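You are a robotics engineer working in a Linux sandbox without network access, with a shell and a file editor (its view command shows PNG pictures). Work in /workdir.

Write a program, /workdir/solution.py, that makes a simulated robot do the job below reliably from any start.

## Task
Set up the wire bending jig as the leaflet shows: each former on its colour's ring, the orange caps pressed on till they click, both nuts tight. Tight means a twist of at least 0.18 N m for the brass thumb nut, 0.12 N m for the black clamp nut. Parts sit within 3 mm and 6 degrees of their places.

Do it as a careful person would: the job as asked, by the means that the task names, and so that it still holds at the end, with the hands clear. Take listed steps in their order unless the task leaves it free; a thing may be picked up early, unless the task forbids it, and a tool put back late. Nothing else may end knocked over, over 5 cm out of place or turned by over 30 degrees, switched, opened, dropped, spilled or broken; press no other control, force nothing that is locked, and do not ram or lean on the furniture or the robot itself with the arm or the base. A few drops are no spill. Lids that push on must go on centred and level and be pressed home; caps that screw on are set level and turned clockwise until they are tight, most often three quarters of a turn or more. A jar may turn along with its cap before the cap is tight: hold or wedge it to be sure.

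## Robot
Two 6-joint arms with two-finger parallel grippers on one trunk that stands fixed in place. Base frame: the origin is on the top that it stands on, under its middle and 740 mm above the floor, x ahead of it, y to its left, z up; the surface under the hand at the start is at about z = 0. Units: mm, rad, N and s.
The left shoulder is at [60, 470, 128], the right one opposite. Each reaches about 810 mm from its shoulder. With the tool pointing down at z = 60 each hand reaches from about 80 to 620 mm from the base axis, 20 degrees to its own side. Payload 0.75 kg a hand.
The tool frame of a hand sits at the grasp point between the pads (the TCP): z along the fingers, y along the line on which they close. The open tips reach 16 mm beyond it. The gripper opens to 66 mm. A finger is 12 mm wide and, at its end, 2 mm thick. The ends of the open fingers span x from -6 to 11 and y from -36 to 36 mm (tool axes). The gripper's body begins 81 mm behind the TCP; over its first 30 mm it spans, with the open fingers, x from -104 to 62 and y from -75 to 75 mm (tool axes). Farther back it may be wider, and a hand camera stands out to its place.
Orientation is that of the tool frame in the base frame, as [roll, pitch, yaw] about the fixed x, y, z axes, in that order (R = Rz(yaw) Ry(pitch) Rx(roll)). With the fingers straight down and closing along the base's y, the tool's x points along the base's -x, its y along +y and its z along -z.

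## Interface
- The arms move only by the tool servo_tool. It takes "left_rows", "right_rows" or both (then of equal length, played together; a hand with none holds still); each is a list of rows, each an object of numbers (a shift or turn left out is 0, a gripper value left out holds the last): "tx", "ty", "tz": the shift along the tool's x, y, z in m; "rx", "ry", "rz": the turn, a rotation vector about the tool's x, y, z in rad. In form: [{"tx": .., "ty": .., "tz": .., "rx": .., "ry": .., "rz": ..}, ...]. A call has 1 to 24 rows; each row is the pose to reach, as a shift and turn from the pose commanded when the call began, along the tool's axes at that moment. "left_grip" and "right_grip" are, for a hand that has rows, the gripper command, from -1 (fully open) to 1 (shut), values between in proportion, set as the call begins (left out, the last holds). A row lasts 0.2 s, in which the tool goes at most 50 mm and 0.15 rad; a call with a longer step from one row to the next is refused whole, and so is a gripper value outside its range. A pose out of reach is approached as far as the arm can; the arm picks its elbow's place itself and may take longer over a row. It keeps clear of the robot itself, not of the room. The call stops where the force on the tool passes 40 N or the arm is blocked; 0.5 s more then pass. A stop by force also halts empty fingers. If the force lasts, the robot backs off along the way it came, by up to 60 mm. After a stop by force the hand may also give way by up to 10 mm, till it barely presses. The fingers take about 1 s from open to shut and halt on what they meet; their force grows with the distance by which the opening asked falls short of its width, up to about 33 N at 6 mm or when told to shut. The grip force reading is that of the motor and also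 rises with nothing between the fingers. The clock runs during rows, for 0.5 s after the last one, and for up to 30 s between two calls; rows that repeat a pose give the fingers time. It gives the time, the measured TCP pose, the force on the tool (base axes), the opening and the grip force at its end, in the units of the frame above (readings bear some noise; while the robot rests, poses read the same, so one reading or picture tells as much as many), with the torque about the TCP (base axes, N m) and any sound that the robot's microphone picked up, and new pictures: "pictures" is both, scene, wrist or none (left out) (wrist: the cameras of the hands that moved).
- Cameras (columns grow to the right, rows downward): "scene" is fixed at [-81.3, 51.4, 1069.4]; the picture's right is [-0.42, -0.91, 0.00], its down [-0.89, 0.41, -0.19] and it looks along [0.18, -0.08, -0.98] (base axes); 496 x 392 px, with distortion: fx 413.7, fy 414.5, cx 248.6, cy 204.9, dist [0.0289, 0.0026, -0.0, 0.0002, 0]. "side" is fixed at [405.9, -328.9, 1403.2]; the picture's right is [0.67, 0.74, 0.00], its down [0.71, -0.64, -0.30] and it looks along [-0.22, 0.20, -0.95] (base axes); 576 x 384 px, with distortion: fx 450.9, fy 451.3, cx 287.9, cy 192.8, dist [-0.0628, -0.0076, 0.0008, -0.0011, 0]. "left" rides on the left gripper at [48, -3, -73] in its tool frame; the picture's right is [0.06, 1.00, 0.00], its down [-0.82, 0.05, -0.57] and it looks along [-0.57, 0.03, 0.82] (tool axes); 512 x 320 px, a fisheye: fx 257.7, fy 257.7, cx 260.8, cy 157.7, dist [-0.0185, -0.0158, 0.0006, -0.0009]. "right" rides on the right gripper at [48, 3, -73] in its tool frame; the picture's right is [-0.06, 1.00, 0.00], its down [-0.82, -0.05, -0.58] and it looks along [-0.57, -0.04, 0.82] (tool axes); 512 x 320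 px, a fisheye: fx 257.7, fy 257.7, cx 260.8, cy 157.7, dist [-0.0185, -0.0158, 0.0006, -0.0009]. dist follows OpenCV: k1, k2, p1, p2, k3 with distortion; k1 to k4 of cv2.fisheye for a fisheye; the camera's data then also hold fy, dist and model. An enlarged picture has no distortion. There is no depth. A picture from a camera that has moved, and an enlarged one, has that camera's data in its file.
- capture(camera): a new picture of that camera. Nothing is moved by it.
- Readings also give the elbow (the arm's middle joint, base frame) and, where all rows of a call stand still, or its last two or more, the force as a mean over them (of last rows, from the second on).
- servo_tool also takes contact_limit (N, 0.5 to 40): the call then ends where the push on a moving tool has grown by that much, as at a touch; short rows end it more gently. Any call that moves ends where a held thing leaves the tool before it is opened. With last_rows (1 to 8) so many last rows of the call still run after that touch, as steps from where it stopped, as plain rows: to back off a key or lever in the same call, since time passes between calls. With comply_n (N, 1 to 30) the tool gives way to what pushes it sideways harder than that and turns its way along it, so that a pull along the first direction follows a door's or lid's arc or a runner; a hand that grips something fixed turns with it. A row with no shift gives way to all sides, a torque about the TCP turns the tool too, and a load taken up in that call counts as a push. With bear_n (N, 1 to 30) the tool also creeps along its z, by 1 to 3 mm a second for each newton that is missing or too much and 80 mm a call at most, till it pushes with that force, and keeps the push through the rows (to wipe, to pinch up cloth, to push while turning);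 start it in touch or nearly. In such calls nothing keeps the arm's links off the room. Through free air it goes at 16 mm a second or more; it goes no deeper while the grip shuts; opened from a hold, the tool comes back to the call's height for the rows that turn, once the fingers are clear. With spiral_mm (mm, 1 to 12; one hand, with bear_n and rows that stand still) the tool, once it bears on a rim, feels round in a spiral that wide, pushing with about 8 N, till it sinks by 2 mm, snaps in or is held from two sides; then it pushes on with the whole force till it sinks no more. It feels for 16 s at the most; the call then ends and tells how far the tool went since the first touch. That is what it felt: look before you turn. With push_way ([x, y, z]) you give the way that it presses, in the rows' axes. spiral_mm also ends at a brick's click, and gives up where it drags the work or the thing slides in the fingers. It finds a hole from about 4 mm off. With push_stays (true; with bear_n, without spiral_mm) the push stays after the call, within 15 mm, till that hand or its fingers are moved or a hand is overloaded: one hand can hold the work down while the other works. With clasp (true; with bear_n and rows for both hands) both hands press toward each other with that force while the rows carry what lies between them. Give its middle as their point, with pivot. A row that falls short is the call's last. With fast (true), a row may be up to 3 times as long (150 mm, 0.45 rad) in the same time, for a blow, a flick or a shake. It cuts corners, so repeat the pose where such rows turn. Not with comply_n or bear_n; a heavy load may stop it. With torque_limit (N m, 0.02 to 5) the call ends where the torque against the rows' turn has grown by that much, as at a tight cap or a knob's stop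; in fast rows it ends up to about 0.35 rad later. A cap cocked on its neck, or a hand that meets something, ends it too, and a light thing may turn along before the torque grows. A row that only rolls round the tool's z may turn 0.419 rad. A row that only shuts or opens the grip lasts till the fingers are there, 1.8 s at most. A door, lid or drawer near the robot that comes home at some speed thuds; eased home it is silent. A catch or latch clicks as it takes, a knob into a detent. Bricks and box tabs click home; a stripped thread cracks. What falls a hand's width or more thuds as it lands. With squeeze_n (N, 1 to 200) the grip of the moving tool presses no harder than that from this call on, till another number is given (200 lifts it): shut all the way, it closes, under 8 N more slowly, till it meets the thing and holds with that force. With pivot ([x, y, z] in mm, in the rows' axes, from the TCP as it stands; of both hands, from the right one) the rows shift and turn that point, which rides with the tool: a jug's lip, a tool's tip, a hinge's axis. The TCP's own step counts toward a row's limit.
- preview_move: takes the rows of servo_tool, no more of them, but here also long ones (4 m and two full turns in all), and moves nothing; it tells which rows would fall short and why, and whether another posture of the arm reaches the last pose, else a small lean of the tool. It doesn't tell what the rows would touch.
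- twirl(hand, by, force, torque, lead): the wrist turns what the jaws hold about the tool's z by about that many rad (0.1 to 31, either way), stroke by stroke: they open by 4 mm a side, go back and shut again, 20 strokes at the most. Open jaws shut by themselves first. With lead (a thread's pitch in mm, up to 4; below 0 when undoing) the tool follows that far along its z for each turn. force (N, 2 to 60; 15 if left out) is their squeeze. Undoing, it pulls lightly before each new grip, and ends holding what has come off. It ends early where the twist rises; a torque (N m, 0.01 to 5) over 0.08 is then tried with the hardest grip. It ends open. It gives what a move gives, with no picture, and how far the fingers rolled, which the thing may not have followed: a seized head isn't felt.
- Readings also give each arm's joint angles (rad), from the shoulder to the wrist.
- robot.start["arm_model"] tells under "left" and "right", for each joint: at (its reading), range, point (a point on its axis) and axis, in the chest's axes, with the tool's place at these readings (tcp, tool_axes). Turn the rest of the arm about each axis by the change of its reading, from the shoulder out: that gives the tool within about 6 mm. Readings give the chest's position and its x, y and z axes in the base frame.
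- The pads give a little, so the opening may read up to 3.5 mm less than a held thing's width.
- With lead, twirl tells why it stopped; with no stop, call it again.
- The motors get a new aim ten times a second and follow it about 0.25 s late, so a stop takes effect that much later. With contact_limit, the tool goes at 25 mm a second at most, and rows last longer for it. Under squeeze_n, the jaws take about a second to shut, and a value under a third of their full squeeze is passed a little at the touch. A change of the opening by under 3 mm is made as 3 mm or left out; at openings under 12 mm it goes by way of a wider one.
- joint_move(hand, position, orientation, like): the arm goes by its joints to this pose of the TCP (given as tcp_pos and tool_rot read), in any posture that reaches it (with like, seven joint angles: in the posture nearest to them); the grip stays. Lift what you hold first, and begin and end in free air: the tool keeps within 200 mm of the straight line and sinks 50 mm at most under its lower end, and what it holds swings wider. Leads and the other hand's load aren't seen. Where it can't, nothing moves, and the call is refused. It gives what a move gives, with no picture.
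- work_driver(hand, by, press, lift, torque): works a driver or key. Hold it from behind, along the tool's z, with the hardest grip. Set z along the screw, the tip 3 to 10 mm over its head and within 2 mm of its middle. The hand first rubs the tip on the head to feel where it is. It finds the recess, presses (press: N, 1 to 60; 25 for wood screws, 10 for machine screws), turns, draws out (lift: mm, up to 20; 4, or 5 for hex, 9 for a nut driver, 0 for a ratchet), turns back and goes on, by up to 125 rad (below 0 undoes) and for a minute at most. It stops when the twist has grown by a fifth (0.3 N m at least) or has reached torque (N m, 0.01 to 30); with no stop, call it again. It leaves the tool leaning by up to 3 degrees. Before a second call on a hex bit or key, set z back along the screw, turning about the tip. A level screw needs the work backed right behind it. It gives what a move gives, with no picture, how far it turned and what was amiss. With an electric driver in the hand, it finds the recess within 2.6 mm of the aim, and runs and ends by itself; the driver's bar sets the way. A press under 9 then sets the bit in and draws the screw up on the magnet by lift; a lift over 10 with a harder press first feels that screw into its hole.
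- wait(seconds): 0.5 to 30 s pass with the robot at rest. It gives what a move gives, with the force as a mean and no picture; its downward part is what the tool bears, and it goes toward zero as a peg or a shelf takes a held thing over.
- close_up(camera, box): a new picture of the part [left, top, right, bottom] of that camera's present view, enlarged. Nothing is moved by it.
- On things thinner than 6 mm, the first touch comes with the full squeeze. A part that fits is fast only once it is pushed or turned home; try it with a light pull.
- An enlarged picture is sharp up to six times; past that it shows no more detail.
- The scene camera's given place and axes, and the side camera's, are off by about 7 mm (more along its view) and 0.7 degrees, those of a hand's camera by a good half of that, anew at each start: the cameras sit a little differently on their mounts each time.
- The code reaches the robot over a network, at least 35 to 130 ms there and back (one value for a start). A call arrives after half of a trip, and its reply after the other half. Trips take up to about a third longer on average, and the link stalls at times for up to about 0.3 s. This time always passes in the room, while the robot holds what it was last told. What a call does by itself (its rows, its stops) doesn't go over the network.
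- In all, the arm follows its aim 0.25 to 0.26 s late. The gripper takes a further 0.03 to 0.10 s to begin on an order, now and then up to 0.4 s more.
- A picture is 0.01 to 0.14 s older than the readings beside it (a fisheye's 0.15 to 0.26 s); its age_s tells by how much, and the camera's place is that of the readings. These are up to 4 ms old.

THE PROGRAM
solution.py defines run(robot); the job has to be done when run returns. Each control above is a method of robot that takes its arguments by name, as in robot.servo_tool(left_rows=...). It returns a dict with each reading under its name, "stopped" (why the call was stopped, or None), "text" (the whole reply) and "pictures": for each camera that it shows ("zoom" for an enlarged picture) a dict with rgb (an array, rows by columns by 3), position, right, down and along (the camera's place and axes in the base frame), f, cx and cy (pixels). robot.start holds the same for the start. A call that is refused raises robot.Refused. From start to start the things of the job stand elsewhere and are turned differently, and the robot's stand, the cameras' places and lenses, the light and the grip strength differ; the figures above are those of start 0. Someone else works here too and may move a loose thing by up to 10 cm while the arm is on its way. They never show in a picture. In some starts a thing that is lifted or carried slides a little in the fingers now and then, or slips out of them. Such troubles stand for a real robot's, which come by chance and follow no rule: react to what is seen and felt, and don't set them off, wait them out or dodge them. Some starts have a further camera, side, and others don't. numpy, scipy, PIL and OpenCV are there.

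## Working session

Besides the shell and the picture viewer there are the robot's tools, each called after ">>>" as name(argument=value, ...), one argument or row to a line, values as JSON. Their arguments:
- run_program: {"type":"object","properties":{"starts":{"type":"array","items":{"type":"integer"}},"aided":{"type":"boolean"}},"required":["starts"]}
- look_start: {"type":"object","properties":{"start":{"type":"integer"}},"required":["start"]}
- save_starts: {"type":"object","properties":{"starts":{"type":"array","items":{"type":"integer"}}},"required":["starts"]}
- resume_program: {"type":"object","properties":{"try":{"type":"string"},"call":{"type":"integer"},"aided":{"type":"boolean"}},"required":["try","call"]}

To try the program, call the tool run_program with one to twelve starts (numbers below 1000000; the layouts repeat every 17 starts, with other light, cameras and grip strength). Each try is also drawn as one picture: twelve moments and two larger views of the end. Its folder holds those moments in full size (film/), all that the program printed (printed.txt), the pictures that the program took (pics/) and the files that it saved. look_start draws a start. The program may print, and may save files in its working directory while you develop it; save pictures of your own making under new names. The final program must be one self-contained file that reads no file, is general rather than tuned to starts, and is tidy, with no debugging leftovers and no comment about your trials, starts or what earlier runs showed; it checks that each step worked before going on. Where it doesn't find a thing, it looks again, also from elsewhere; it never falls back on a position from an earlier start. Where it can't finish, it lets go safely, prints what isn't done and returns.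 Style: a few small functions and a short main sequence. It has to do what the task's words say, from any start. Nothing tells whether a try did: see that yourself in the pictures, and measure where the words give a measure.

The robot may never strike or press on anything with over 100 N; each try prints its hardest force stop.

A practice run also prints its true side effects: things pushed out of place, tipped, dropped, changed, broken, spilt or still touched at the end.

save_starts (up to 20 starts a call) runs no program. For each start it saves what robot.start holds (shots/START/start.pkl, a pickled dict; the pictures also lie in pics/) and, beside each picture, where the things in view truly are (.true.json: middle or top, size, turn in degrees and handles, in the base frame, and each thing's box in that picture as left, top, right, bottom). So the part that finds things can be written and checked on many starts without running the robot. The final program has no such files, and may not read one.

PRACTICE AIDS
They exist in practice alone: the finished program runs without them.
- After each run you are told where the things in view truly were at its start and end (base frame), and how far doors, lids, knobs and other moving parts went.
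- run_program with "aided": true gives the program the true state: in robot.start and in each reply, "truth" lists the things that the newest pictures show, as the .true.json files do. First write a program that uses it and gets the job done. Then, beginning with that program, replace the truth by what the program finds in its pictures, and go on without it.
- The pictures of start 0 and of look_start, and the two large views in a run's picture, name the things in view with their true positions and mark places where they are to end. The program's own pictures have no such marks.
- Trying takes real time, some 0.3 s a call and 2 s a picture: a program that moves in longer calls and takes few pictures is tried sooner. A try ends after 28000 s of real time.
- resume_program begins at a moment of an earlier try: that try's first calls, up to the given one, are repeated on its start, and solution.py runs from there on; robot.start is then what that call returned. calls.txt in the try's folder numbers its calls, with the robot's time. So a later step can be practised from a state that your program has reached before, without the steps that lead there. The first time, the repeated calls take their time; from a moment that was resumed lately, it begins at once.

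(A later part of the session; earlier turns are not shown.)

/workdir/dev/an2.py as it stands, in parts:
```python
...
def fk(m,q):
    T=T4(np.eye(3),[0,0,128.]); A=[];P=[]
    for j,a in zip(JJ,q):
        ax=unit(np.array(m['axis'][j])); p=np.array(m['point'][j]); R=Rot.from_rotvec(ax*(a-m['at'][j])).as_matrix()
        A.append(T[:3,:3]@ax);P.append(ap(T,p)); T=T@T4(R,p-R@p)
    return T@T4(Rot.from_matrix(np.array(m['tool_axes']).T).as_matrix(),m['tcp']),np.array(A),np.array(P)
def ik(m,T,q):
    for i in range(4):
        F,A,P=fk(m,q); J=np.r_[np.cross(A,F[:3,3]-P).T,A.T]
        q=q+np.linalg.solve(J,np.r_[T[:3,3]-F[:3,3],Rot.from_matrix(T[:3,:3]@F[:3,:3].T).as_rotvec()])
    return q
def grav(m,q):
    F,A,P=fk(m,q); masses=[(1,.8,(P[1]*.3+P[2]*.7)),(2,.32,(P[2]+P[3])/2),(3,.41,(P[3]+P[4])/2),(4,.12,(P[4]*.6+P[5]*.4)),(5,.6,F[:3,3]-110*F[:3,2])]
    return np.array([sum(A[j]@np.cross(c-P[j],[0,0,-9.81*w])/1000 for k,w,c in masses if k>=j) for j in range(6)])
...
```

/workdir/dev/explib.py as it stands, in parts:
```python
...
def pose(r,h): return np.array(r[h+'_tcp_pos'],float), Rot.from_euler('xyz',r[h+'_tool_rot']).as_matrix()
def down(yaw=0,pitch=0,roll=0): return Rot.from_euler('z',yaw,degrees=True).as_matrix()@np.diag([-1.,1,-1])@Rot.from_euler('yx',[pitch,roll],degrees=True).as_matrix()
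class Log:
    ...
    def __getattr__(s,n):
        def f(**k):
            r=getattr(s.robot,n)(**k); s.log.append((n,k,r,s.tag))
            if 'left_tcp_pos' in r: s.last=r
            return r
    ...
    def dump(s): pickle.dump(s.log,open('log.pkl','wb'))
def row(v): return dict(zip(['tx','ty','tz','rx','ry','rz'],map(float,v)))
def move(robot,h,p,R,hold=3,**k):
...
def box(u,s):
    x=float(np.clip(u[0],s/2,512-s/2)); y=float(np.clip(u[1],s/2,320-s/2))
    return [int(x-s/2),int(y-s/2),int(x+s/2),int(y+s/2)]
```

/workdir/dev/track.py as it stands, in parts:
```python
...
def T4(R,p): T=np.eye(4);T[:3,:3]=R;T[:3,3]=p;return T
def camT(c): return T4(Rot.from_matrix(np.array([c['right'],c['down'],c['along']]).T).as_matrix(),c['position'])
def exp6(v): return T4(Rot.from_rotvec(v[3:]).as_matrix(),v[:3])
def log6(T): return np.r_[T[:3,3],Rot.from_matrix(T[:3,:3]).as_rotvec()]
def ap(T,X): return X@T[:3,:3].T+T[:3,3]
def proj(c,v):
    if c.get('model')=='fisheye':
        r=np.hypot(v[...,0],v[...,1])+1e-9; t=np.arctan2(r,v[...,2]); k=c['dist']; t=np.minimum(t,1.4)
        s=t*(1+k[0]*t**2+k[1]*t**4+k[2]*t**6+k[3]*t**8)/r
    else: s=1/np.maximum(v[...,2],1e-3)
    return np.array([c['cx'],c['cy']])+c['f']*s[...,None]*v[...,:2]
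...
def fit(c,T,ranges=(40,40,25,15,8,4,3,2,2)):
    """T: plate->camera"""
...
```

View /workdir/dev/v.png

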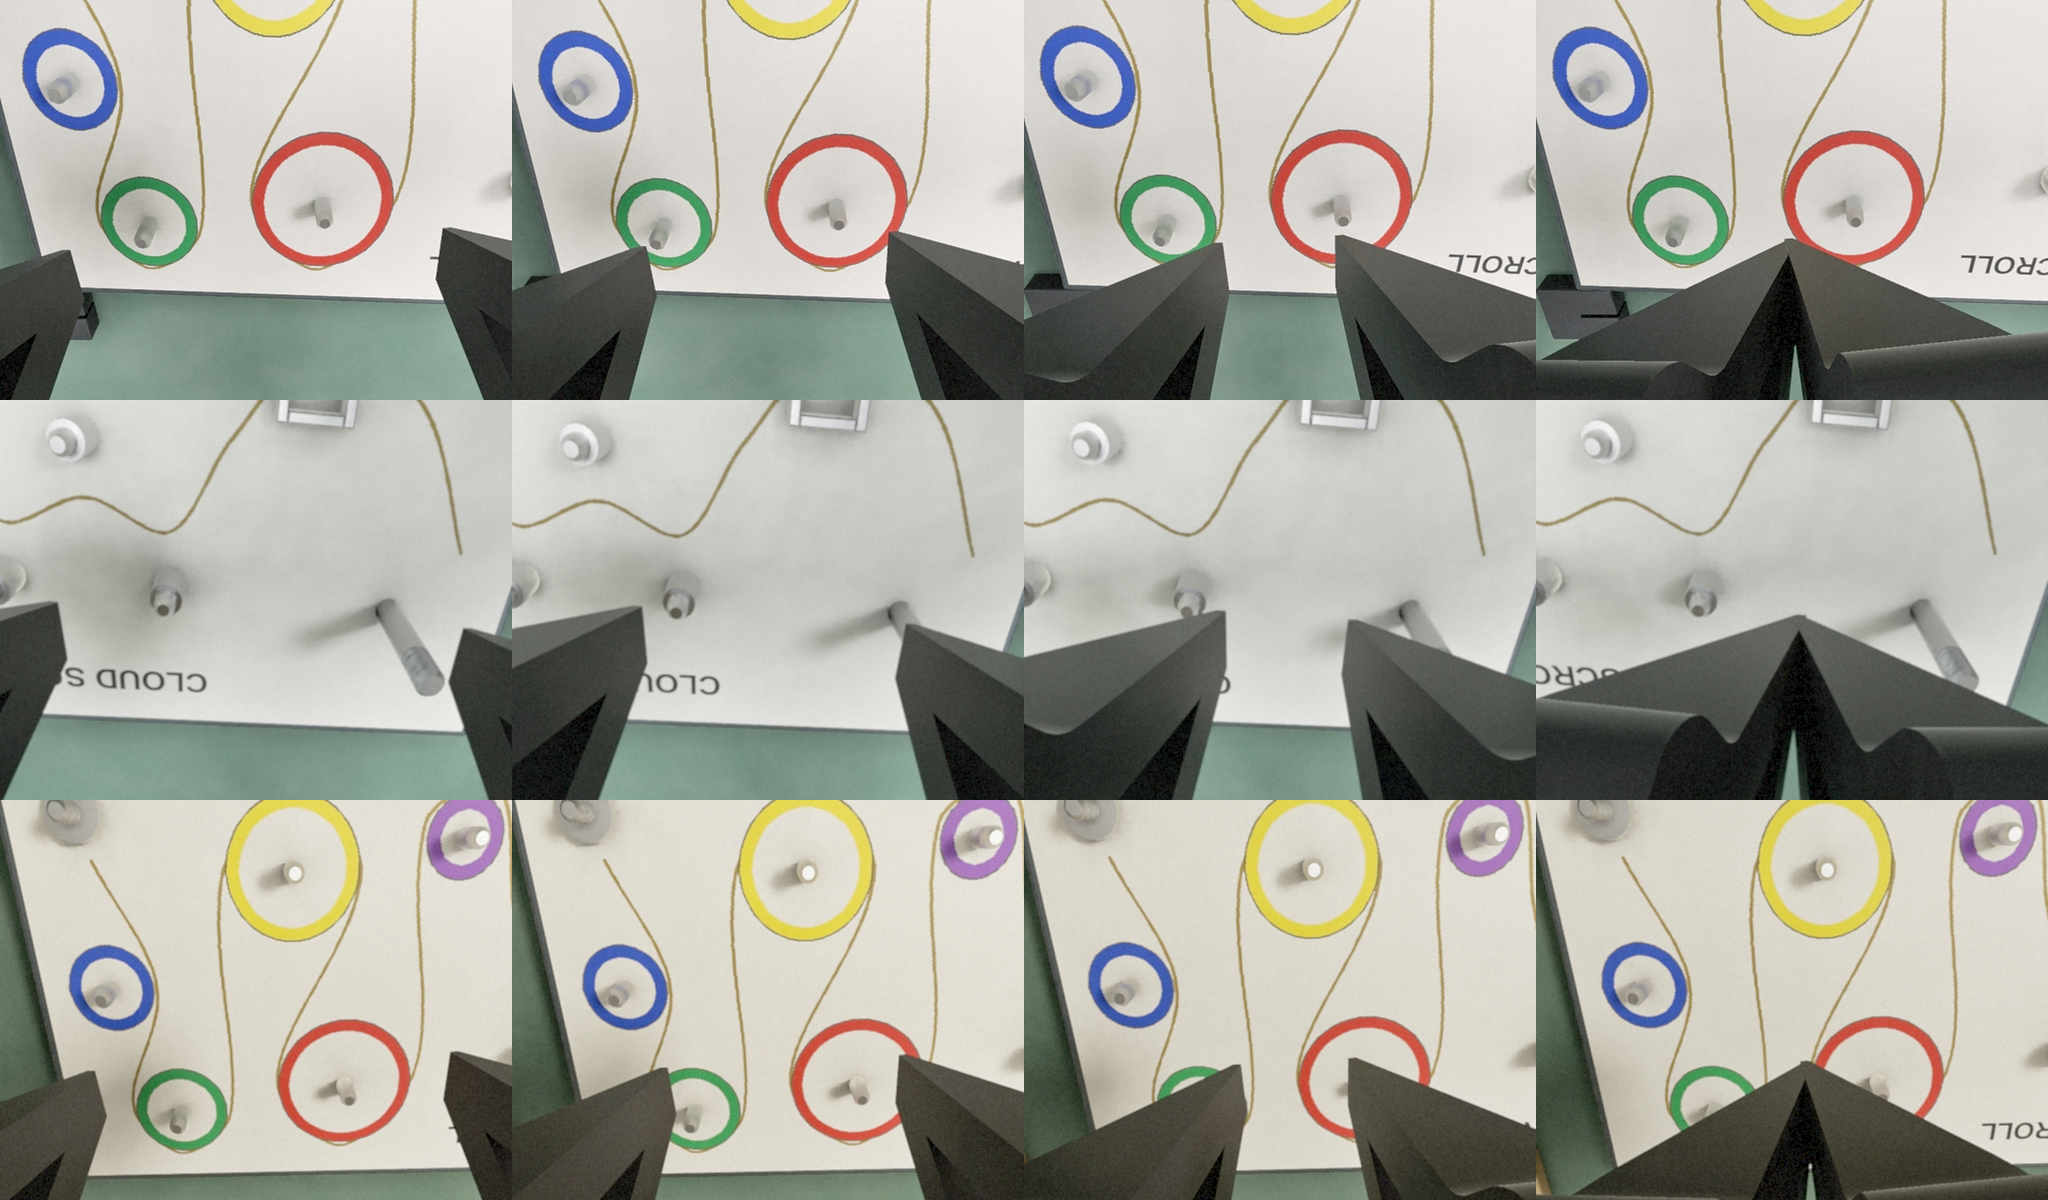

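```bash
cd /workdir/dev; cat > an3.py <<'E'
from an2 import *; from explib import pose
for st in (4,0):
  L=pickle.load(open(f'../runs/004_start{st}/log.pkl','rb'))
  for h in ('right','left'):
    m=L[0][2]['arm_model'][h]; p,R=pose(L[0][2],h); T0=T4(R,p); rel=np.eye(4); S=[]
    for n,k,r,t in L:
        if n=='servo_tool' and h+'_rows' in k:
            v=np.array(list(k[h+'_rows'][-1].values())); v[:3]*=1000; rel=rel@exp6(v)
            p,R=pose(r,h); q=ik(m,T4(R,p),np.array(r[h+'_joint angles'])[JJ]); F,A,P=fk(m,q)
            S.append((rel,q,np.cross(A,F[:3,3]-P)@np.array(r[h+'_ft_force'])/1000+A@r[h+'_moment'],grav(m,q)))
    tau=np.array([s[2] for s in S]); g=np.array([s[3] for s in S])
    def res(x,pr=False):
        e=np.array([ik(m,T0@exp6(x)@s[0],s[1])-s[1] for s in S]); out=[]
        for j in range(6):
            A=np.c_[tau[:,j],g[:,j]]; c=np.linalg.lstsq(A,e[:,j],rcond=1e-4)[0]; out.append(A@c-e[:,j])
            if pr: print('  j',j,'mrad/Nm',c*1000,'res',(out[-1].std()*1000).round(2),'fric e pct',np.percentile(e[:,j]-c[1]*g[:,j],[3,15,85,97])*1000,'tau',np.percentile(tau[:,j],[5,95]),'g',np.percentile(g[:,j],[5,95]))
        return np.ravel(out)*1000
    o=least_squares(res,np.zeros(6),x_scale=[1,1,1,.003,.003,.003],max_nfev=4); T=T0@exp6(o.x)
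    print(st,h,T[:3,3],T0[:3,3],Rot.from_matrix(T[:3,:3]).as_euler('xyz',degrees=True)); res(o.x,True)
E
python3 an3.py | sed 's/  */ /g'
```

```text
4 right [ 334.3 -107.85 257.08] [ 334.7 -106.9 252.5] [-179.44 -0.39 -179.62]
 j 0 mrad/Nm [-4.89 0. ] res 4.41 fric e pct [-6.94 -4.92 4.96 7.39] tau [-0.37 0.48] g [0. 0.]
 j 1 mrad/Nm [ 1.81 -1.52] res 7.92 fric e pct [-14.97 -8.27 9.19 11.83] tau [-1.14 1.34] g [3.24 6.98]
 j 2 mrad/Nm [-2.08 -0.81] res 5.47 fric e pct [-14.26 -8.16 6.3 13.81] tau [-3.08 3.42] g [3.24 3.42]
 j 3 mrad/Nm [ -2.38 -23.03] res 3.38 fric e pct [-9.26 -3.83 2.76 3.69] tau [-0.25 0.3 ] g [-0.01 0.01]
 j 4 mrad/Nm [-0.44 -8.89] res 4.03 fric e pct [-9.63 -5.34 3.15 5.33] tau [-2.15 2.08] g [-0.01 0.02]
 j 5 mrad/Nm [ -46.54 43396.24] res 5.15 fric e pct [-10.07 -7.55 7.4 11.68] tau [-0.12 0.14] g [-0. 0.]
4 left [392.82 288.35 243.14] [392.7 287.9 239.3] [179.45 -0.31 179.89]
 j 0 mrad/Nm [-5.36 0. ] res 3.81 fric e pct [-6.23 -5.5 3.61 7.16] tau [-0.4 0.56] g [0. 0.]
 j 1 mrad/Nm [ 3.14 -2.17] res 9.41 fric e pct [-13.39 -10.77 11.62 16.78] tau [-1.07 1.42] g [3.36 7.14]
 j 2 mrad/Nm [-3.33 -1.28] res 5.28 fric e pct [-14.93 -9.69 11.47 18.38] tau [-3.33 3.34] g [3.25 3.43]
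 j 3 mrad/Nm [ -3.94 -22.99] res 2.69 fric e pct [-6.6 -1.91 3.59 4.28] tau [-0.27 0.31] g [-0.01 0. ]
 j 4 mrad/Nm [ 0.85 -16.36] res 4.56 fric e pct [-10.9 -5.66 3.85 5.88] tau [-2.36 2.09] g [-0.01 0.02]
 j 5 mrad/Nm [ -42.12 9532.07] res 4.59 fric e pct [-10.73 -7.53 4.3 10.44] tau [-0.11 0.12] g [-0. 0.]
0 right [ 333.17 -119.56 214.37] [ 329.5 -122.9 217.3] [-179.01 -1.31 -179.73]
 j 0 mrad/Nm [-3.95 0. ] res 6.63 fric e pct [-12.59 -8.16 7.05 9.02] tau [-0.5 0.45] g [0. 0.]
 j 1 mrad/Nm [-2.23 -2.27] res 21.97 fric e pct [-28.33 -20.87 28.57 40.23] tau [-1.07 1.22] g [2.62 6.49]
 j 2 mrad/Nm [-2.16 -3.72] res 6.96 fric e pct [-17.73 -8.94 8.94 12.33] tau [-2.76 3.02] g [3.21 3.4 ]
 j 3 mrad/Nm [ 8.35 -46.09] res 8.91 fric e pct [-9.21 -6.83 12.75 16.09] tau [-0.28 0.22] g [-0.01 0. ]
 j 4 mrad/Nm [ -0.19 -42.23] res 4.49 fric e pct [-5.6 -3.93 6.01 9.42] tau [-1.83 1.78] g [-0.02 0.01]
 j 5 mrad/Nm [ -69.94 38352.41] res 6.69 fric e pct [-17.6 -12.12 7.53 10.63] tau [-0.1 0.11] g [-0. 0.]
0 left [361.54 208.11 222.27] [360.8 209.7 217.9] [179.4 -0.38 179.89]
 j 0 mrad/Nm [-5.34 0. ] res 3.19 fric e pct [-5.67 -4.24 3.29 6.75] tau [-0.43 0.51] g [0. 0.]
 j 1 mrad/Nm [-1.28 -2.15] res 8.69 fric e pct [-12.72 -9.3 11.35 13.64] tau [-0.97 1.19] g [2.67 6.65]
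 j 2 mrad/Nm [-2.81 -1.97] res 3.51 fric e pct [-12.67 -7.58 7.44 11.48] tau [-2.84 2.91] g [3.22 3.42]
 j 3 mrad/Nm [ -3.99 -12.12] res 2.3 fric e pct [-5.15 -2.34 2.16 3.38] tau [-0.3 0.31] g [-0.01 0.01]
 j 4 mrad/Nm [ 0.8 -10.78] res 3.03 fric e pct [-6.29 -4.34 2.64 4.16] tau [-1.94 1.76] g [-0.01 0.01]
 j 5 mrad/Nm [-45.97 -0. ] res 3.28 fric e pct [-10.01 -6.62 5.03 8.85] tau [-0.12 0.13] g [-0. 0.]
```

```bash
cd /workdir/dev; cat > an4.py <<'E'
from an2 import *; from explib import pose
import matplotlib; matplotlib.use('Agg'); import matplotlib.pyplot as plt
E
python3 an4.py; cat > plot.py <<'E'
import numpy as np,cv2
def plot(panels,fn='/workdir/dev/v.png',w=1400,h=150):
    out=[]
    for title,series in panels:
        im=np.full((h,w,3),255,'uint8'); a=np.concatenate([np.ravel(s) for s in series]); lo,hi=a.min(),a.max()+1e-9
        Y=lambda v:(h-5-(h-10)*(np.array(v)-lo)/(hi-lo))
        if lo<0<hi: cv2.line(im,(0,int(Y(0))),(w,int(Y(0))),(200,200,200))
        for s,c in zip(series,[(255,0,0),(0,0,255),(0,150,0),(0,150,150),(150,0,150),(0,0,0)]):
            P=np.c_[np.linspace(5,w-5,len(s)),Y(s)].astype(int); cv2.polylines(im,[P],False,c,1,cv2.LINE_AA)
            for p in P: cv2.circle(im,tuple(map(int,p)),2,c,-1)
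        cv2.putText(im,f'{title} [{lo:.1f},{hi:.1f}]',(5,14),0,.45,(0,0,0)); im[-1]=0; out.append(im)
    cv2.imwrite(fn,np.vstack(out))
E
cat > an4.py <<'E'
from an2 import *; from explib import pose; from plot import plot
L=pickle.load(open(f'../runs/004_start0/log.pkl','rb')); h='right'
m=L[0][2]['arm_model'][h]; p,R=pose(L[0][2],h); T0=T4(R,p); rel=np.eye(4); Q=[];C=[]
for n,k,r,t in L:
    if n=='servo_tool' and h+'_rows' in k:
        v=np.array(list(k[h+'_rows'][-1].values())); v[:3]*=1000; rel=rel@exp6(v)
        p,R=pose(r,h); q=ik(m,T4(R,p),np.array(r[h+'_joint angles'])[JJ]); Q.append(q); C.append(ik(m,T0@rel,q))
        ex=[l for l in r['text'].split('\n') if not l.startswith(('left','right','chest','t:'))]
        if ex and not r['pictures']: print(len(Q),ex)
Q=np.array(Q);C=np.array(C)
plot([(f'j{j} cmd-q',[1000*(C-Q)[:,j]]) for j in range(6)]+[(f'j{j} cmd,q',[1000*(C-Q[55])[50:,j],1000*(Q-Q[55])[50:,j]]) for j in range(6)],h=110)
E
python3 an4.py
```

```text
36 ['the right upper arm leant on something, up to 38 N', 'hardest press of base, trunk or arm so far: 38 N']
38 ['hardest press of base, trunk or arm so far: 40 N', 'stops so far: 1']
40 ['hardest press of base, trunk or arm so far: 40 N', 'stops so far: 1']
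42 ['hardest press of base, trunk or arm so far: 40 N', 'stops so far: 1']
44 ['hardest press of base, trunk or arm so far: 40 N', 'stops so far: 1']
46 ['hardest press of base, trunk or arm so far: 40 N', 'stops so far: 1']
48 ['hardest press of base, trunk or arm so far: 40 N', 'stops so far: 1']
50 ['hardest press of base, trunk or arm so far: 40 N', 'stops so far: 1']
56 ['hardest press of base, trunk or arm so far: 40 N', 'stops so far: 1']
57 ['hardest press of base, trunk or arm so far: 40 N', 'stops so far: 1']
58 ['hardest press of base, trunk or arm so far: 40 N', 'stops so far: 1']
59 ['hardest press of base, trunk or arm so far: 40 N', 'stops so far: 1']
60 ['hardest press of base, trunk or arm so far: 40 N', 'stops so far: 1']
61 ['hardest press of base, trunk or arm so far: 40 N', 'stops so far: 1']
62 ['hardest press of base, trunk or arm so far: 40 N', 'stops so far: 1']
63 ['hardest press of base, trunk or arm so far: 40 N', 'stops so far: 1']
64 ['hardest press of base, trunk or arm so far: 40 N', 'stops so far: 1']
65 ['hardest press of base, trunk or arm so far: 40 N', 'stops so far: 1']
66 ['hardest press of base, trunk or arm so far: 40 N', 'stops so far: 1']
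67 ['hardest press of base, trunk or arm so far: 40 N', 'stops so far: 1']
68 ['hardest press of base, trunk or arm so far: 40 N', 'stops so far: 1']
69 ['hardest press of base, trunk or arm so far: 40 N', 'stops so far: 1']
70 ['hardest press of base, trunk or arm so far: 40 N', 'stops so far: 1']
71 ['hardest press of base, trunk or arm so far: 40 N', 'stops so far: 1']
72 ['hardest press of base, trunk or arm so far: 40 N', 'stops so far: 1']
73 ['hardest press of base, trunk or arm so far: 40 N', 'stops so far: 1']
74 ['hardest press of base, trunk or arm so far: 40 N', 'stops so far: 1']
75 ['hardest press of base, trunk or arm so far: 40 N', 'stops so far: 1']
76 ['hardest press of base, trunk or arm so far: 40 N', 'stops so far: 1']
77 ['hardest press of base, trunk or arm so far: 40 N', 'stops so far: 1']
78 ['hardest press of base, trunk or arm so far: 40 N', 'stops so far: 1']
79 ['hardest press of base, trunk or arm so far: 40 N', 'stops so far: 1']
80 ['hardest press of base, trunk or arm so far: 40 N', 'stops so far: 1']
81 ['hardest press of base, trunk or arm so far: 40 N', 'stops so far: 1']
82 ['hardest press of base, trunk or arm so far: 40 N', 'stops so far: 1']
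83 ['hardest press of base, trunk or arm so far: 40 N', 'stops so far: 1']
84 ['hardest press of base, trunk or arm so far: 40 N', 'stops so far: 1']
85 ['hardest press of base, trunk or arm so far: 40 N', 'stops so far: 1']
86 ['hardest press of base, trunk or arm so far: 40 N', 'stops so far: 1']
87 ['hardest press of base, trunk or arm so far: 40 N', 'stops so far: 1']
88 ['hardest press of base, trunk or arm so far: 40 N', 'stops so far: 1']
89 ['hardest press of base, trunk or arm so far: 40 N', 'stops so far: 1']
90 ['hardest press of base, trunk or arm so far: 40 N', 'stops so far: 1']
91 ['hardest press of base, trunk or arm so far: 40 N', 'stops so far: 1']
92 ['hardest press of base, trunk or arm so far: 40 N', 'stops so far: 1']
93 ['hardest press of base, trunk or arm so far: 40 N', 'stops so far: 1']
94 ['hardest press of base, trunk or arm so far: 40 N', 'stops so far: 1']
95 ['hardest press of base, trunk or arm so far: 40 N', 'stops so far: 1']
96 ['hardest press of base, trunk or arm so far: 40 N', 'stops so far: 1']
97 ['hardest press of base, trunk or arm so far: 40 N', 'stops so far: 1']
98 ['hardest press of base, trunk or arm so far: 40 N', 'stops so far: 1']
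99 ['hardest press of base, trunk or arm so far: 40 N', 'stops so far: 1']
100 ['hardest press of base, trunk or arm so far: 40 N', 'stops so far: 1']
101 ['hardest press of base, trunk or arm so far: 40 N', 'stops so far: 1']
102 ['hardest press of base, trunk or arm so far: 40 N', 'stops so far: 1']
103 ['hardest press of base, trunk or arm so far: 40 N', 'stops so far: 1']
104 ['hardest press of base, trunk or arm so far: 40 N', 'stops so far: 1']
105 ['hardest press of base, trunk or arm so far: 40 N', 'stops so far: 1']Traceback (most recent call last):
  File "/workdir/dev/an4.py", line 2, in <module>
    import matplotlib; matplotlib.use('Agg'); import matplotlib.pyplot as plt
    ^^^^^^^^^^^^^^^^^
ModuleNotFoundError: No module named 'matplotlib'
```

View /workdir/dev/v.png

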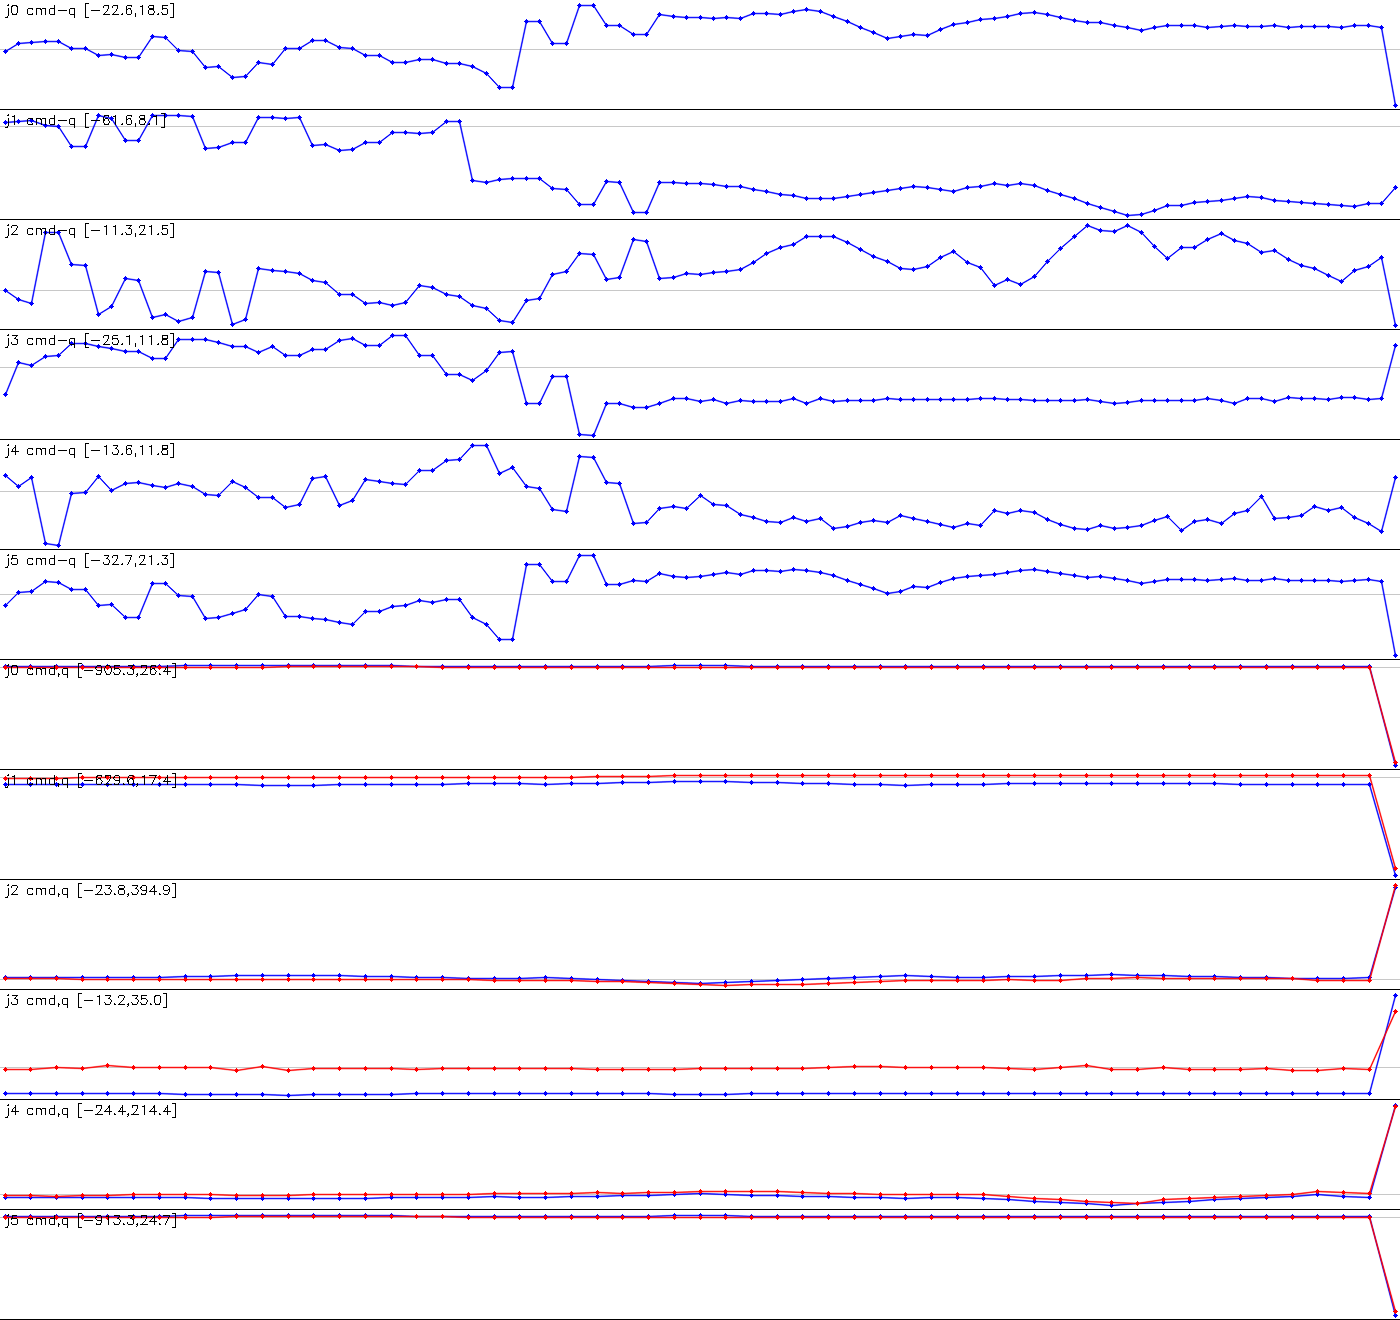

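```bash
cd /workdir/dev
python3 - <<'E'
import pickle,numpy as np,cv2
for st in (0,4,7):
  L=pickle.load(open(f'../runs/004_start{st}/log.pkl','rb'))
  for n,k,r,t in L:
    for h in ('right','left'):
      if h+'_rows' in k and not r['pictures'] and r[h+'_joint angles'][1]<-.5: print(st,h,r[h+'_tcp_pos'],r[h+'_elbow'],r[h+'_joint angles'],'leant' in r['text'])
S=4; X,Y=np.meshgrid(np.arange(800,-250,-S),np.arange(850,-850,-S),indexing='ij'); P=np.stack([X,Y,0*X],-1).astype(float)
ims=[]
for s,cam in ((0,'scene'),(1,'scene'),(2,'scene'),(3,'scene'),(4,'scene'),(12,'scene'),(999999,'scene'),(1000,'scene'),(9,'side'),(7,'side'),(10,'side'),(13,'side')):
    c=pickle.load(open(f'../shots/{s}/start.pkl','rb'))['pictures'][cam]
    v=(P-c['position'])@np.array([c['right'],c['down'],c['along']]).T; u=v[...,:2]/np.maximum(v[...,2:],1); r2=np.minimum((u**2).sum(-1,keepdims=True),1); u=u*(1+c['dist'][0]*r2+c['dist'][1]*r2**2)
    im=cv2.remap(c['rgb'][:,:,::-1],(c['cx']+c['f']*u[...,0]).astype('f'),(c['cy']+c['f']*u[...,1]).astype('f'),1)
    for y in (-600,600): cv2.line(im,((850-y)//S,0),((850-y)//S,300),(0,0,255))
    for x in (0,500): cv2.line(im,(0,(800-x)//S),(500,(800-x)//S),(0,0,255))
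    cv2.putText(im,str(s%17),(5,20),0,.7,(0,255,255),2); ims.append(im)
cv2.imwrite('v.png',np.vstack([np.hstack(ims[i:i+4]) for i in (0,4,8)]))
E
```

```text
0 right [171.7, -383.4, 173.9] [-57.9, -561.7, 395.1] [0.66, -0.707, 0.0, 2.349, 0.0, 1.541, -0.904] True
0 left [169.5, 375.5, 181.1] [-59.1, 572.0, 390.9] [0.705, -0.735, 0.0, 2.339, 0.003, 1.529, -0.864] False
4 right [219.4, -383.7, 180.4] [-45.0, -526.0, 410.1] [0.489, -0.595, 0.0, 2.265, 0.007, 1.464, -1.084] False
4 left [219.9, 376.7, 182.3] [-40.1, 528.0, 411.0] [0.524, -0.581, 0.0, 2.251, 0.003, 1.463, -1.049] False
7 right [230.6, -403.2, 177.7] [-46.9, -511.1, 412.0] [0.365, -0.579, 0.0, 2.265, 0.009, 1.459, -1.206] False
7 right [169.7, -485.3, 180.7] [-128.0, -441.0, 367.0] [-0.152, -0.867, 0.0, 2.395, 0.007, 1.607, -1.719] False
```

View /workdir/dev/v.png

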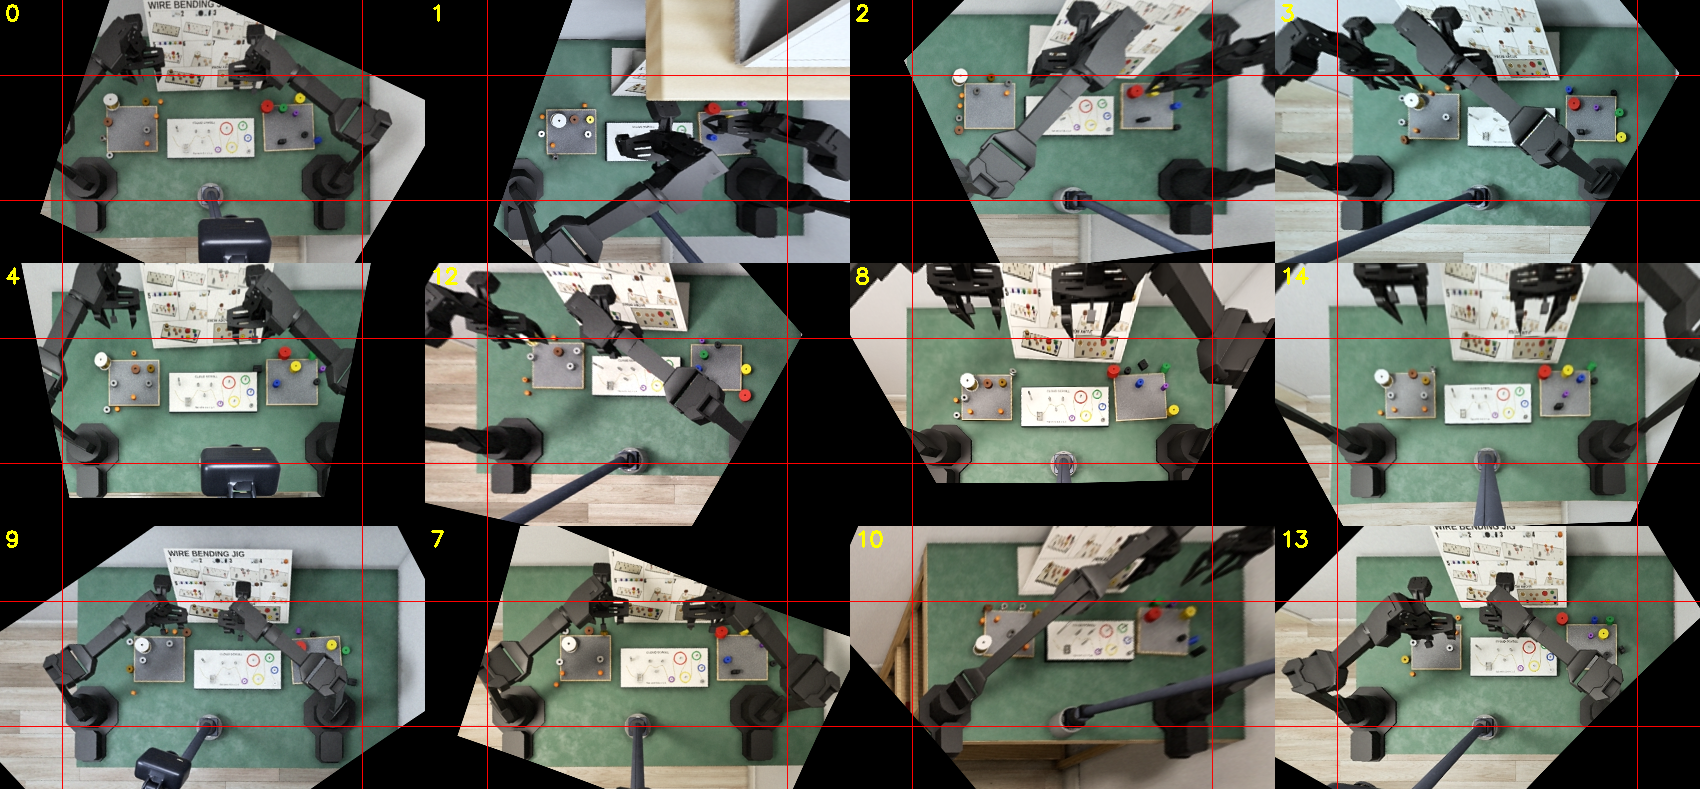

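```bash
cd /workdir
(cat dev/explib.py dev/track.py; sed -n '/^def fk/,/^def grav/p' dev/an2.py | head -n -1; cat <<'E'
JJ=[0,1,3,4,5,6]
def run(robot):
    robot=Log(robot); t0=time.time()
    try: go(robot)
    finally: robot.dump(); print('real',time.time()-t0)
def go(robot):
    TR=robot.start['truth']
    C=np.array([t['centre'] for t in TR if 'plate' in t['name']][0]); C[2]=0; PL=T4(np.eye(3),C)
    move(robot,'left',[300,400,220],down()); move(robot,'right',[300,-400,220],down())
    sc=robot.start['pictures']['scene']
    def szoom(P,w,tag):
        u=proj({**sc,'model':''},ap(np.linalg.inv(camT(sc)),np.array(P,float))); robot.tag=tag
        u=np.clip(u,[w/2,w*.4],[496-w/2,392-w*.4]); robot.close_up(camera='scene',box=[int(u[0]-w/2),int(u[1]-w*.39),int(u[0]+w/2),int(u[1]+w*.39)])
    if sc['position'][2]<400:
        for p in ((28,130,40),(0,30,25),(-40,98,20),(-50,-110,20)): szoom(C+p,80,'pin')
        for yaw in (0,-90):
            move(robot,'left',[330,250,120],down(yaw)); szoom([350,250,230],330,'hand')
        szoom([330,250,140],80,'hand'); move(robot,'left',[330,250,120],down(0)); szoom([330,250,140],80,'hand')
    for h,s in (('left',1),('right',-1)):
        move(robot,h,C+[0,s*80,140],down(-s*90)); robot.tag='plate'; c=robot.capture(camera=h)['pictures'][h]
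        T,q=fit(c,np.linalg.inv(camT(c))@PL); corr=np.linalg.inv(camT(c))@PL@np.linalg.inv(T); print(q['inl'])
        def wz(Ps,w,tag):
            robot.tag='plate'; c=robot.capture(camera=h)['pictures'][h]; robot.tag=tag
            for P in Ps: robot.close_up(camera=h,box=box(proj(c,ap(np.linalg.inv(camT(c)@corr),np.array(P,float))),w))
        if s>0:
            move(robot,h,C+[10,210,90],down(-90),hold=8); wz([C+[28,130,50],C+[24,58,25],C+[-40,98,18]],90,'pin')
            move(robot,h,C+[-25,100,95],down(-90),hold=8); wz([C+[-40,98,18],C+[-16,33,25]],90,'pin')
        else:
            move(robot,h,C+[-45,-210,70],down(90),hold=8); wz([C+[-55,-148,25],C+[-38,-82,25]],64,'pin')
        seen=set()
        for t in TR:
            if 'plate' in t['name'] or (t['centre'][1]-C[1])*s<0 or (t['name'],t['tilt']>60) in seen: continue
            seen.add((t['name'],t['tilt']>60))
            p=np.array(t['centre']); az=np.degrees(np.arctan2(p[1]-s*470,p[0]-60))
            move(robot,h,[p[0],p[1],90],down(az)); wz([p],int(60+1.8*max(t['size'])),t['name'])
            if t['tilt']>60 or 'guide' in t['name']:
                move(robot,h,[p[0],p[1],90],down(az+150)); wz([p],int(60+1.8*max(t['size'])),t['name'])
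        move(robot,h,C+[0,s*80,110],down(-s*60))
        m=robot.start['arm_model'][h]; rng=np.random.default_rng(1); D=np.array([5,10,12,4,5,7])/1000
        q0=np.array(robot.last[h+'_joint angles'])[JJ]; qc=q0.copy()
        for mode in 'ABC':
            for i in range(10):
                qt=q0+rng.normal(size=6)*.008; robot.tag='dith'+mode
                if mode=='A': Q=[qt+D*a*(-1)**k for k,a in enumerate(np.linspace(3,.8,10))]+[qt]
                if mode=='B': Q=[qt+D*a*(-1)**k for k,a in enumerate(np.linspace(1.8,.7,7)) for _ in (0,1)]+[qt]
                if mode=='C': Q=[qt+D*np.sign(qt-qc)]*4+[qt]
                I=np.linalg.inv(fk(m,qc)[0]); robot.servo_tool(**{h+'_rows':[row(log6(I@fk(m,q)[0])*[.001,.001,.001,1,1,1]) for q in Q]}); qc=qt
                robot.log[-1][1]['qt']=qt
        robot.tag=''; move(robot,h,[300,s*400,220],down())
E
) > solution.py
```

```text
(no output)
```

>>> run_program(
  starts=[5,4],
  aided=true,
)

```text
start 5: the program crashed; ended at 55 s after 47 calls; force stops 0; side effects: none; picture: runs/005_start5/film.png
truly, at the start (base frame, mm): wire jig plate middle [230.0, -5.0, 35.0], turned -90.0 degrees; gold wire spool middle [373.0, 392.0, 22.0], turned 89.0 degrees; brown brake disc middle [320.0, 297.0, 15.0], turned -90.0 degrees; steel roller middle [207.0, 415.0, 13.0], turned 89.0 degrees; steel roller middle [262.0, 305.0, 17.0], turned -90.0 degrees; steel roller middle [265.0, 400.0, 17.0], turned 90.0 degrees; red former middle [372.0, -235.0, 17.0], turned -116.0 degrees; yellow former middle [322.0, -323.0, 20.0], turned -90.0 degrees; green former middle [373.0, -437.0, 10.0], turned 21.0 degrees; blue former middle [258.0, -250.0, 20.0], turned -90.0 degrees; purple former middle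 [382.0, -359.0, 9.0], turned 95.0 degrees; slotted wire guide middle [370.0, -308.0, 16.0], turned 6.0 degrees; brass thumb nut middle [381.0, 243.0, 8.0], turned -169.0 degrees; orange axle cap middle [210.0, 365.0, 18.0], turned -90.0 degrees; orange axle cap middle [320.0, 188.0, 9.0], turned -4.0 degrees; orange axle cap middle [210.0, 245.0, 18.0], turned -90.0 degrees
truly, at the end (base frame, mm): wire jig plate middle [230.0, -5.0, 35.0], turned -90.0 degrees; gold wire spool middle [373.0, 392.0, 22.0], turned 89.0 degrees; brown brake disc middle [320.0, 297.0, 15.0], turned -90.0 degrees; steel roller middle [207.0, 415.0, 13.0], turned 89.0 degrees; steel roller middle [262.0, 305.0, 17.0], turned -90.0 degrees; steel roller middle [265.0, 400.0, 17.0], turned 90.0 degrees; red former middle [372.0, -235.0, 17.0], turned -116.0 degrees; yellow former middle [322.0, -323.0, 20.0], turned -90.0 degrees; green former middle [373.0, -437.0, 10.0], turned 21.0 degrees; blue former middle [258.0, -250.0, 20.0], turned -90.0 degrees; purple former middle [382.0, -359.0, 9.0], turned 95.0 degrees; slotted wire guide middle [370.0, -308.0, 16.0], turned 6.0 degrees; brass thumb nut middle [381.0, 243.0, 8.0], turned -169.0 degrees; orange axle cap middle [230.0, 283.0, 18.0], turned -96.0 degrees; orange axle cap middle [320.0, 188.0, 9.0], turned -4.0 degrees; orange axle cap middle [210.0, 245.0, 18.0], turned -90.0 degrees
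0.9642301710730948
real 68.27308297157288
Traceback (most recent call last):
  File "solution.py", line 104, in run
    try: go(robot)
         ~~^^^^^^^
  File "solution.py", line 147, in go
    I=np.linalg.inv(fk(m,qc)[0]); robot.servo_tool(**{h+'_rows':[row(log6(I@fk(m,q)[0])*[.001,.001,.001,1,1,1]) for q in Q]}); qc=qt
                                  ~~~~~~~~~~~~~~~~^^^^^^^^^^^^^^^^^^^^^^^^^^^^^^^^^^^^^^^^^^^^^^^^^^^^^^^^^^^^^^^^^^^^^^^^^^^
  File "solution.py", line 11, in f
    r=getattr(s.robot,n)(**k); s.log.append((n,k,r,s.tag))
Refused: row 2 steps farther than a row can; nothing moved

start 4: the program crashed; ended at 39 s after 36 calls; force stops 0; side effects: none; picture: runs/005_start4/film.png
truly, at the start (base frame, mm): wire jig plate middle [280.0, -5.0, 35.0], turned -90.0 degrees; gold wire spool middle [398.0, 422.0, 21.0], turned 74.0 degrees; brown brake disc middle [370.0, 297.0, 15.0], turned -90.0 degrees; steel roller middle [214.0, 411.0, 7.0], turned -97.0 degrees; steel roller middle [313.0, 381.0, 17.0], turned 91.0 degrees; steel roller middle [312.0, 245.0, 17.0], turned -90.0 degrees; red former middle [428.0, -284.0, 16.0], turned -5.0 degrees; yellow former middle [372.0, -323.0, 20.0], turned -90.0 degrees; green former middle [418.0, -392.0, 17.0], turned 127.0 degrees; blue former middle [308.0, -250.0, 20.0], turned -90.0 degrees; purple former middle [367.0, -431.0, 10.0], turned 114.0 degrees; slotted wire guide middle [372.0, -180.0, 7.0], turned 82.0 degrees; brass thumb nut middle [370.0, 237.0, 18.0], turned -90.0 degrees; orange axle cap middle [217.0, 371.0, 8.0], turned -113.0 degrees; orange axle cap middle [260.0, 305.0, 18.0], turned -90.0 degrees; orange axle cap middle [434.0, 304.0, 8.0], turned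 -67.0 degrees
truly, at the end (base frame, mm): wire jig plate middle [280.0, -5.0, 35.0], turned -90.0 degrees; gold wire spool middle [398.0, 422.0, 21.0], turned 74.0 degrees; brown brake disc middle [370.0, 297.0, 15.0], turned -90.0 degrees; steel roller middle [214.0, 411.0, 7.0], turned -97.0 degrees; steel roller middle [313.0, 381.0, 17.0], turned 91.0 degrees; steel roller middle [312.0, 245.0, 17.0], turned -90.0 degrees; red former middle [428.0, -284.0, 16.0], turned -5.0 degrees; yellow former middle [372.0, -323.0, 20.0], turned -90.0 degrees; green former middle [418.0, -392.0, 17.0], turned 127.0 degrees; blue former middle [308.0, -250.0, 20.0], turned -90.0 degrees; purple former middle [367.0, -431.0, 10.0], turned 114.0 degrees; slotted wire guide middle [372.0, -180.0, 7.0], turned 82.0 degrees; brass thumb nut middle [370.0, 237.0, 18.0], turned -90.0 degrees; orange axle cap middle [217.0, 371.0, 8.0], turned -113.0 degrees; orange axle cap middle [260.0, 305.0, 18.0], turned -90.0 degrees; orange axle cap middle [434.0, 304.0, 8.0], turned -67.0 degrees
0.8979907264296755
real 50.77768921852112
Traceback (most recent call last):
  File "solution.py", line 104, in run
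    try: go(robot)
         ~~^^^^^^^
  File "solution.py", line 147, in go
    I=np.linalg.inv(fk(m,qc)[0]); robot.servo_tool(**{h+'_rows':[row(log6(I@fk(m,q)[0])*[.001,.001,.001,1,1,1]) for q in Q]}); qc=qt
                                  ~~~~~~~~~~~~~~~~^^^^^^^^^^^^^^^^^^^^^^^^^^^^^^^^^^^^^^^^^^^^^^^^^^^^^^^^^^^^^^^^^^^^^^^^^^^
  File "solution.py", line 11, in f
    r=getattr(s.robot,n)(**k); s.log.append((n,k,r,s.tag))
Refused: row 2 steps farther than a row can; nothing moved
```

```bash
cd /workdir/dev; cat > show.py <<'E'
import cv2,numpy as np
def grid(ims,cols=4,size=None,fn='/workdir/dev/v.png'):
    size=size or (ims[0].shape[1],ims[0].shape[0])
    ims=[cv2.resize(np.ascontiguousarray(i),size,interpolation=cv2.INTER_AREA) for i in ims]; ims+=[ims[0]*0]*(-len(ims)%cols)
    cv2.imwrite(fn,np.vstack([np.hstack(ims[i:i+cols]) for i in range(0,len(ims),cols)])[:,:,::-1])
E
python3 - <<'E'
import pickle; from track import *; from show import grid; from explib import pose
L=pickle.load(open('../runs/005_start5/log.pkl','rb')); ims=[]
for n,k,r,t in L:
    if 'left_tcp_pos' in r: last=r
    if t=='hand' and n=='close_up':
        c=r['pictures']['zoom']; p,R=pose(last,'left'); ax=0 if abs(R[0,0])>.7 else 1
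        big=c['f']<1500; S=2 if big else 8
        a,b=np.meshgrid((np.arange(720)-360)/S,(np.arange(640)-(560 if big else 440))/S)
        U=proj(c,ap(np.linalg.inv(camT(c)),p+a[...,None]*R[:,ax]+b[...,None]*R[:,2])).astype('f')
        im=cv2.remap((255*(c['rgb']/255.)**.7).astype('uint8'),U[...,0],U[...,1],2); st=50 if big else 10
        for v in range(-300,300,st):
            x=int(360+v*S); y=int((560 if big else 440)+v*S); cv2.line(im,(x,0),(x,640),(255,0,0)); cv2.line(im,(0,y),(720,y),(255,0,0)); cv2.putText(im,str(v),(x,635),0,.4,(255,255,0)); cv2.putText(im,str(v),(0,y),0,.4,(255,255,0))
        ims.append(im)
grid(ims,2)
E
```

```text
(no output)
```

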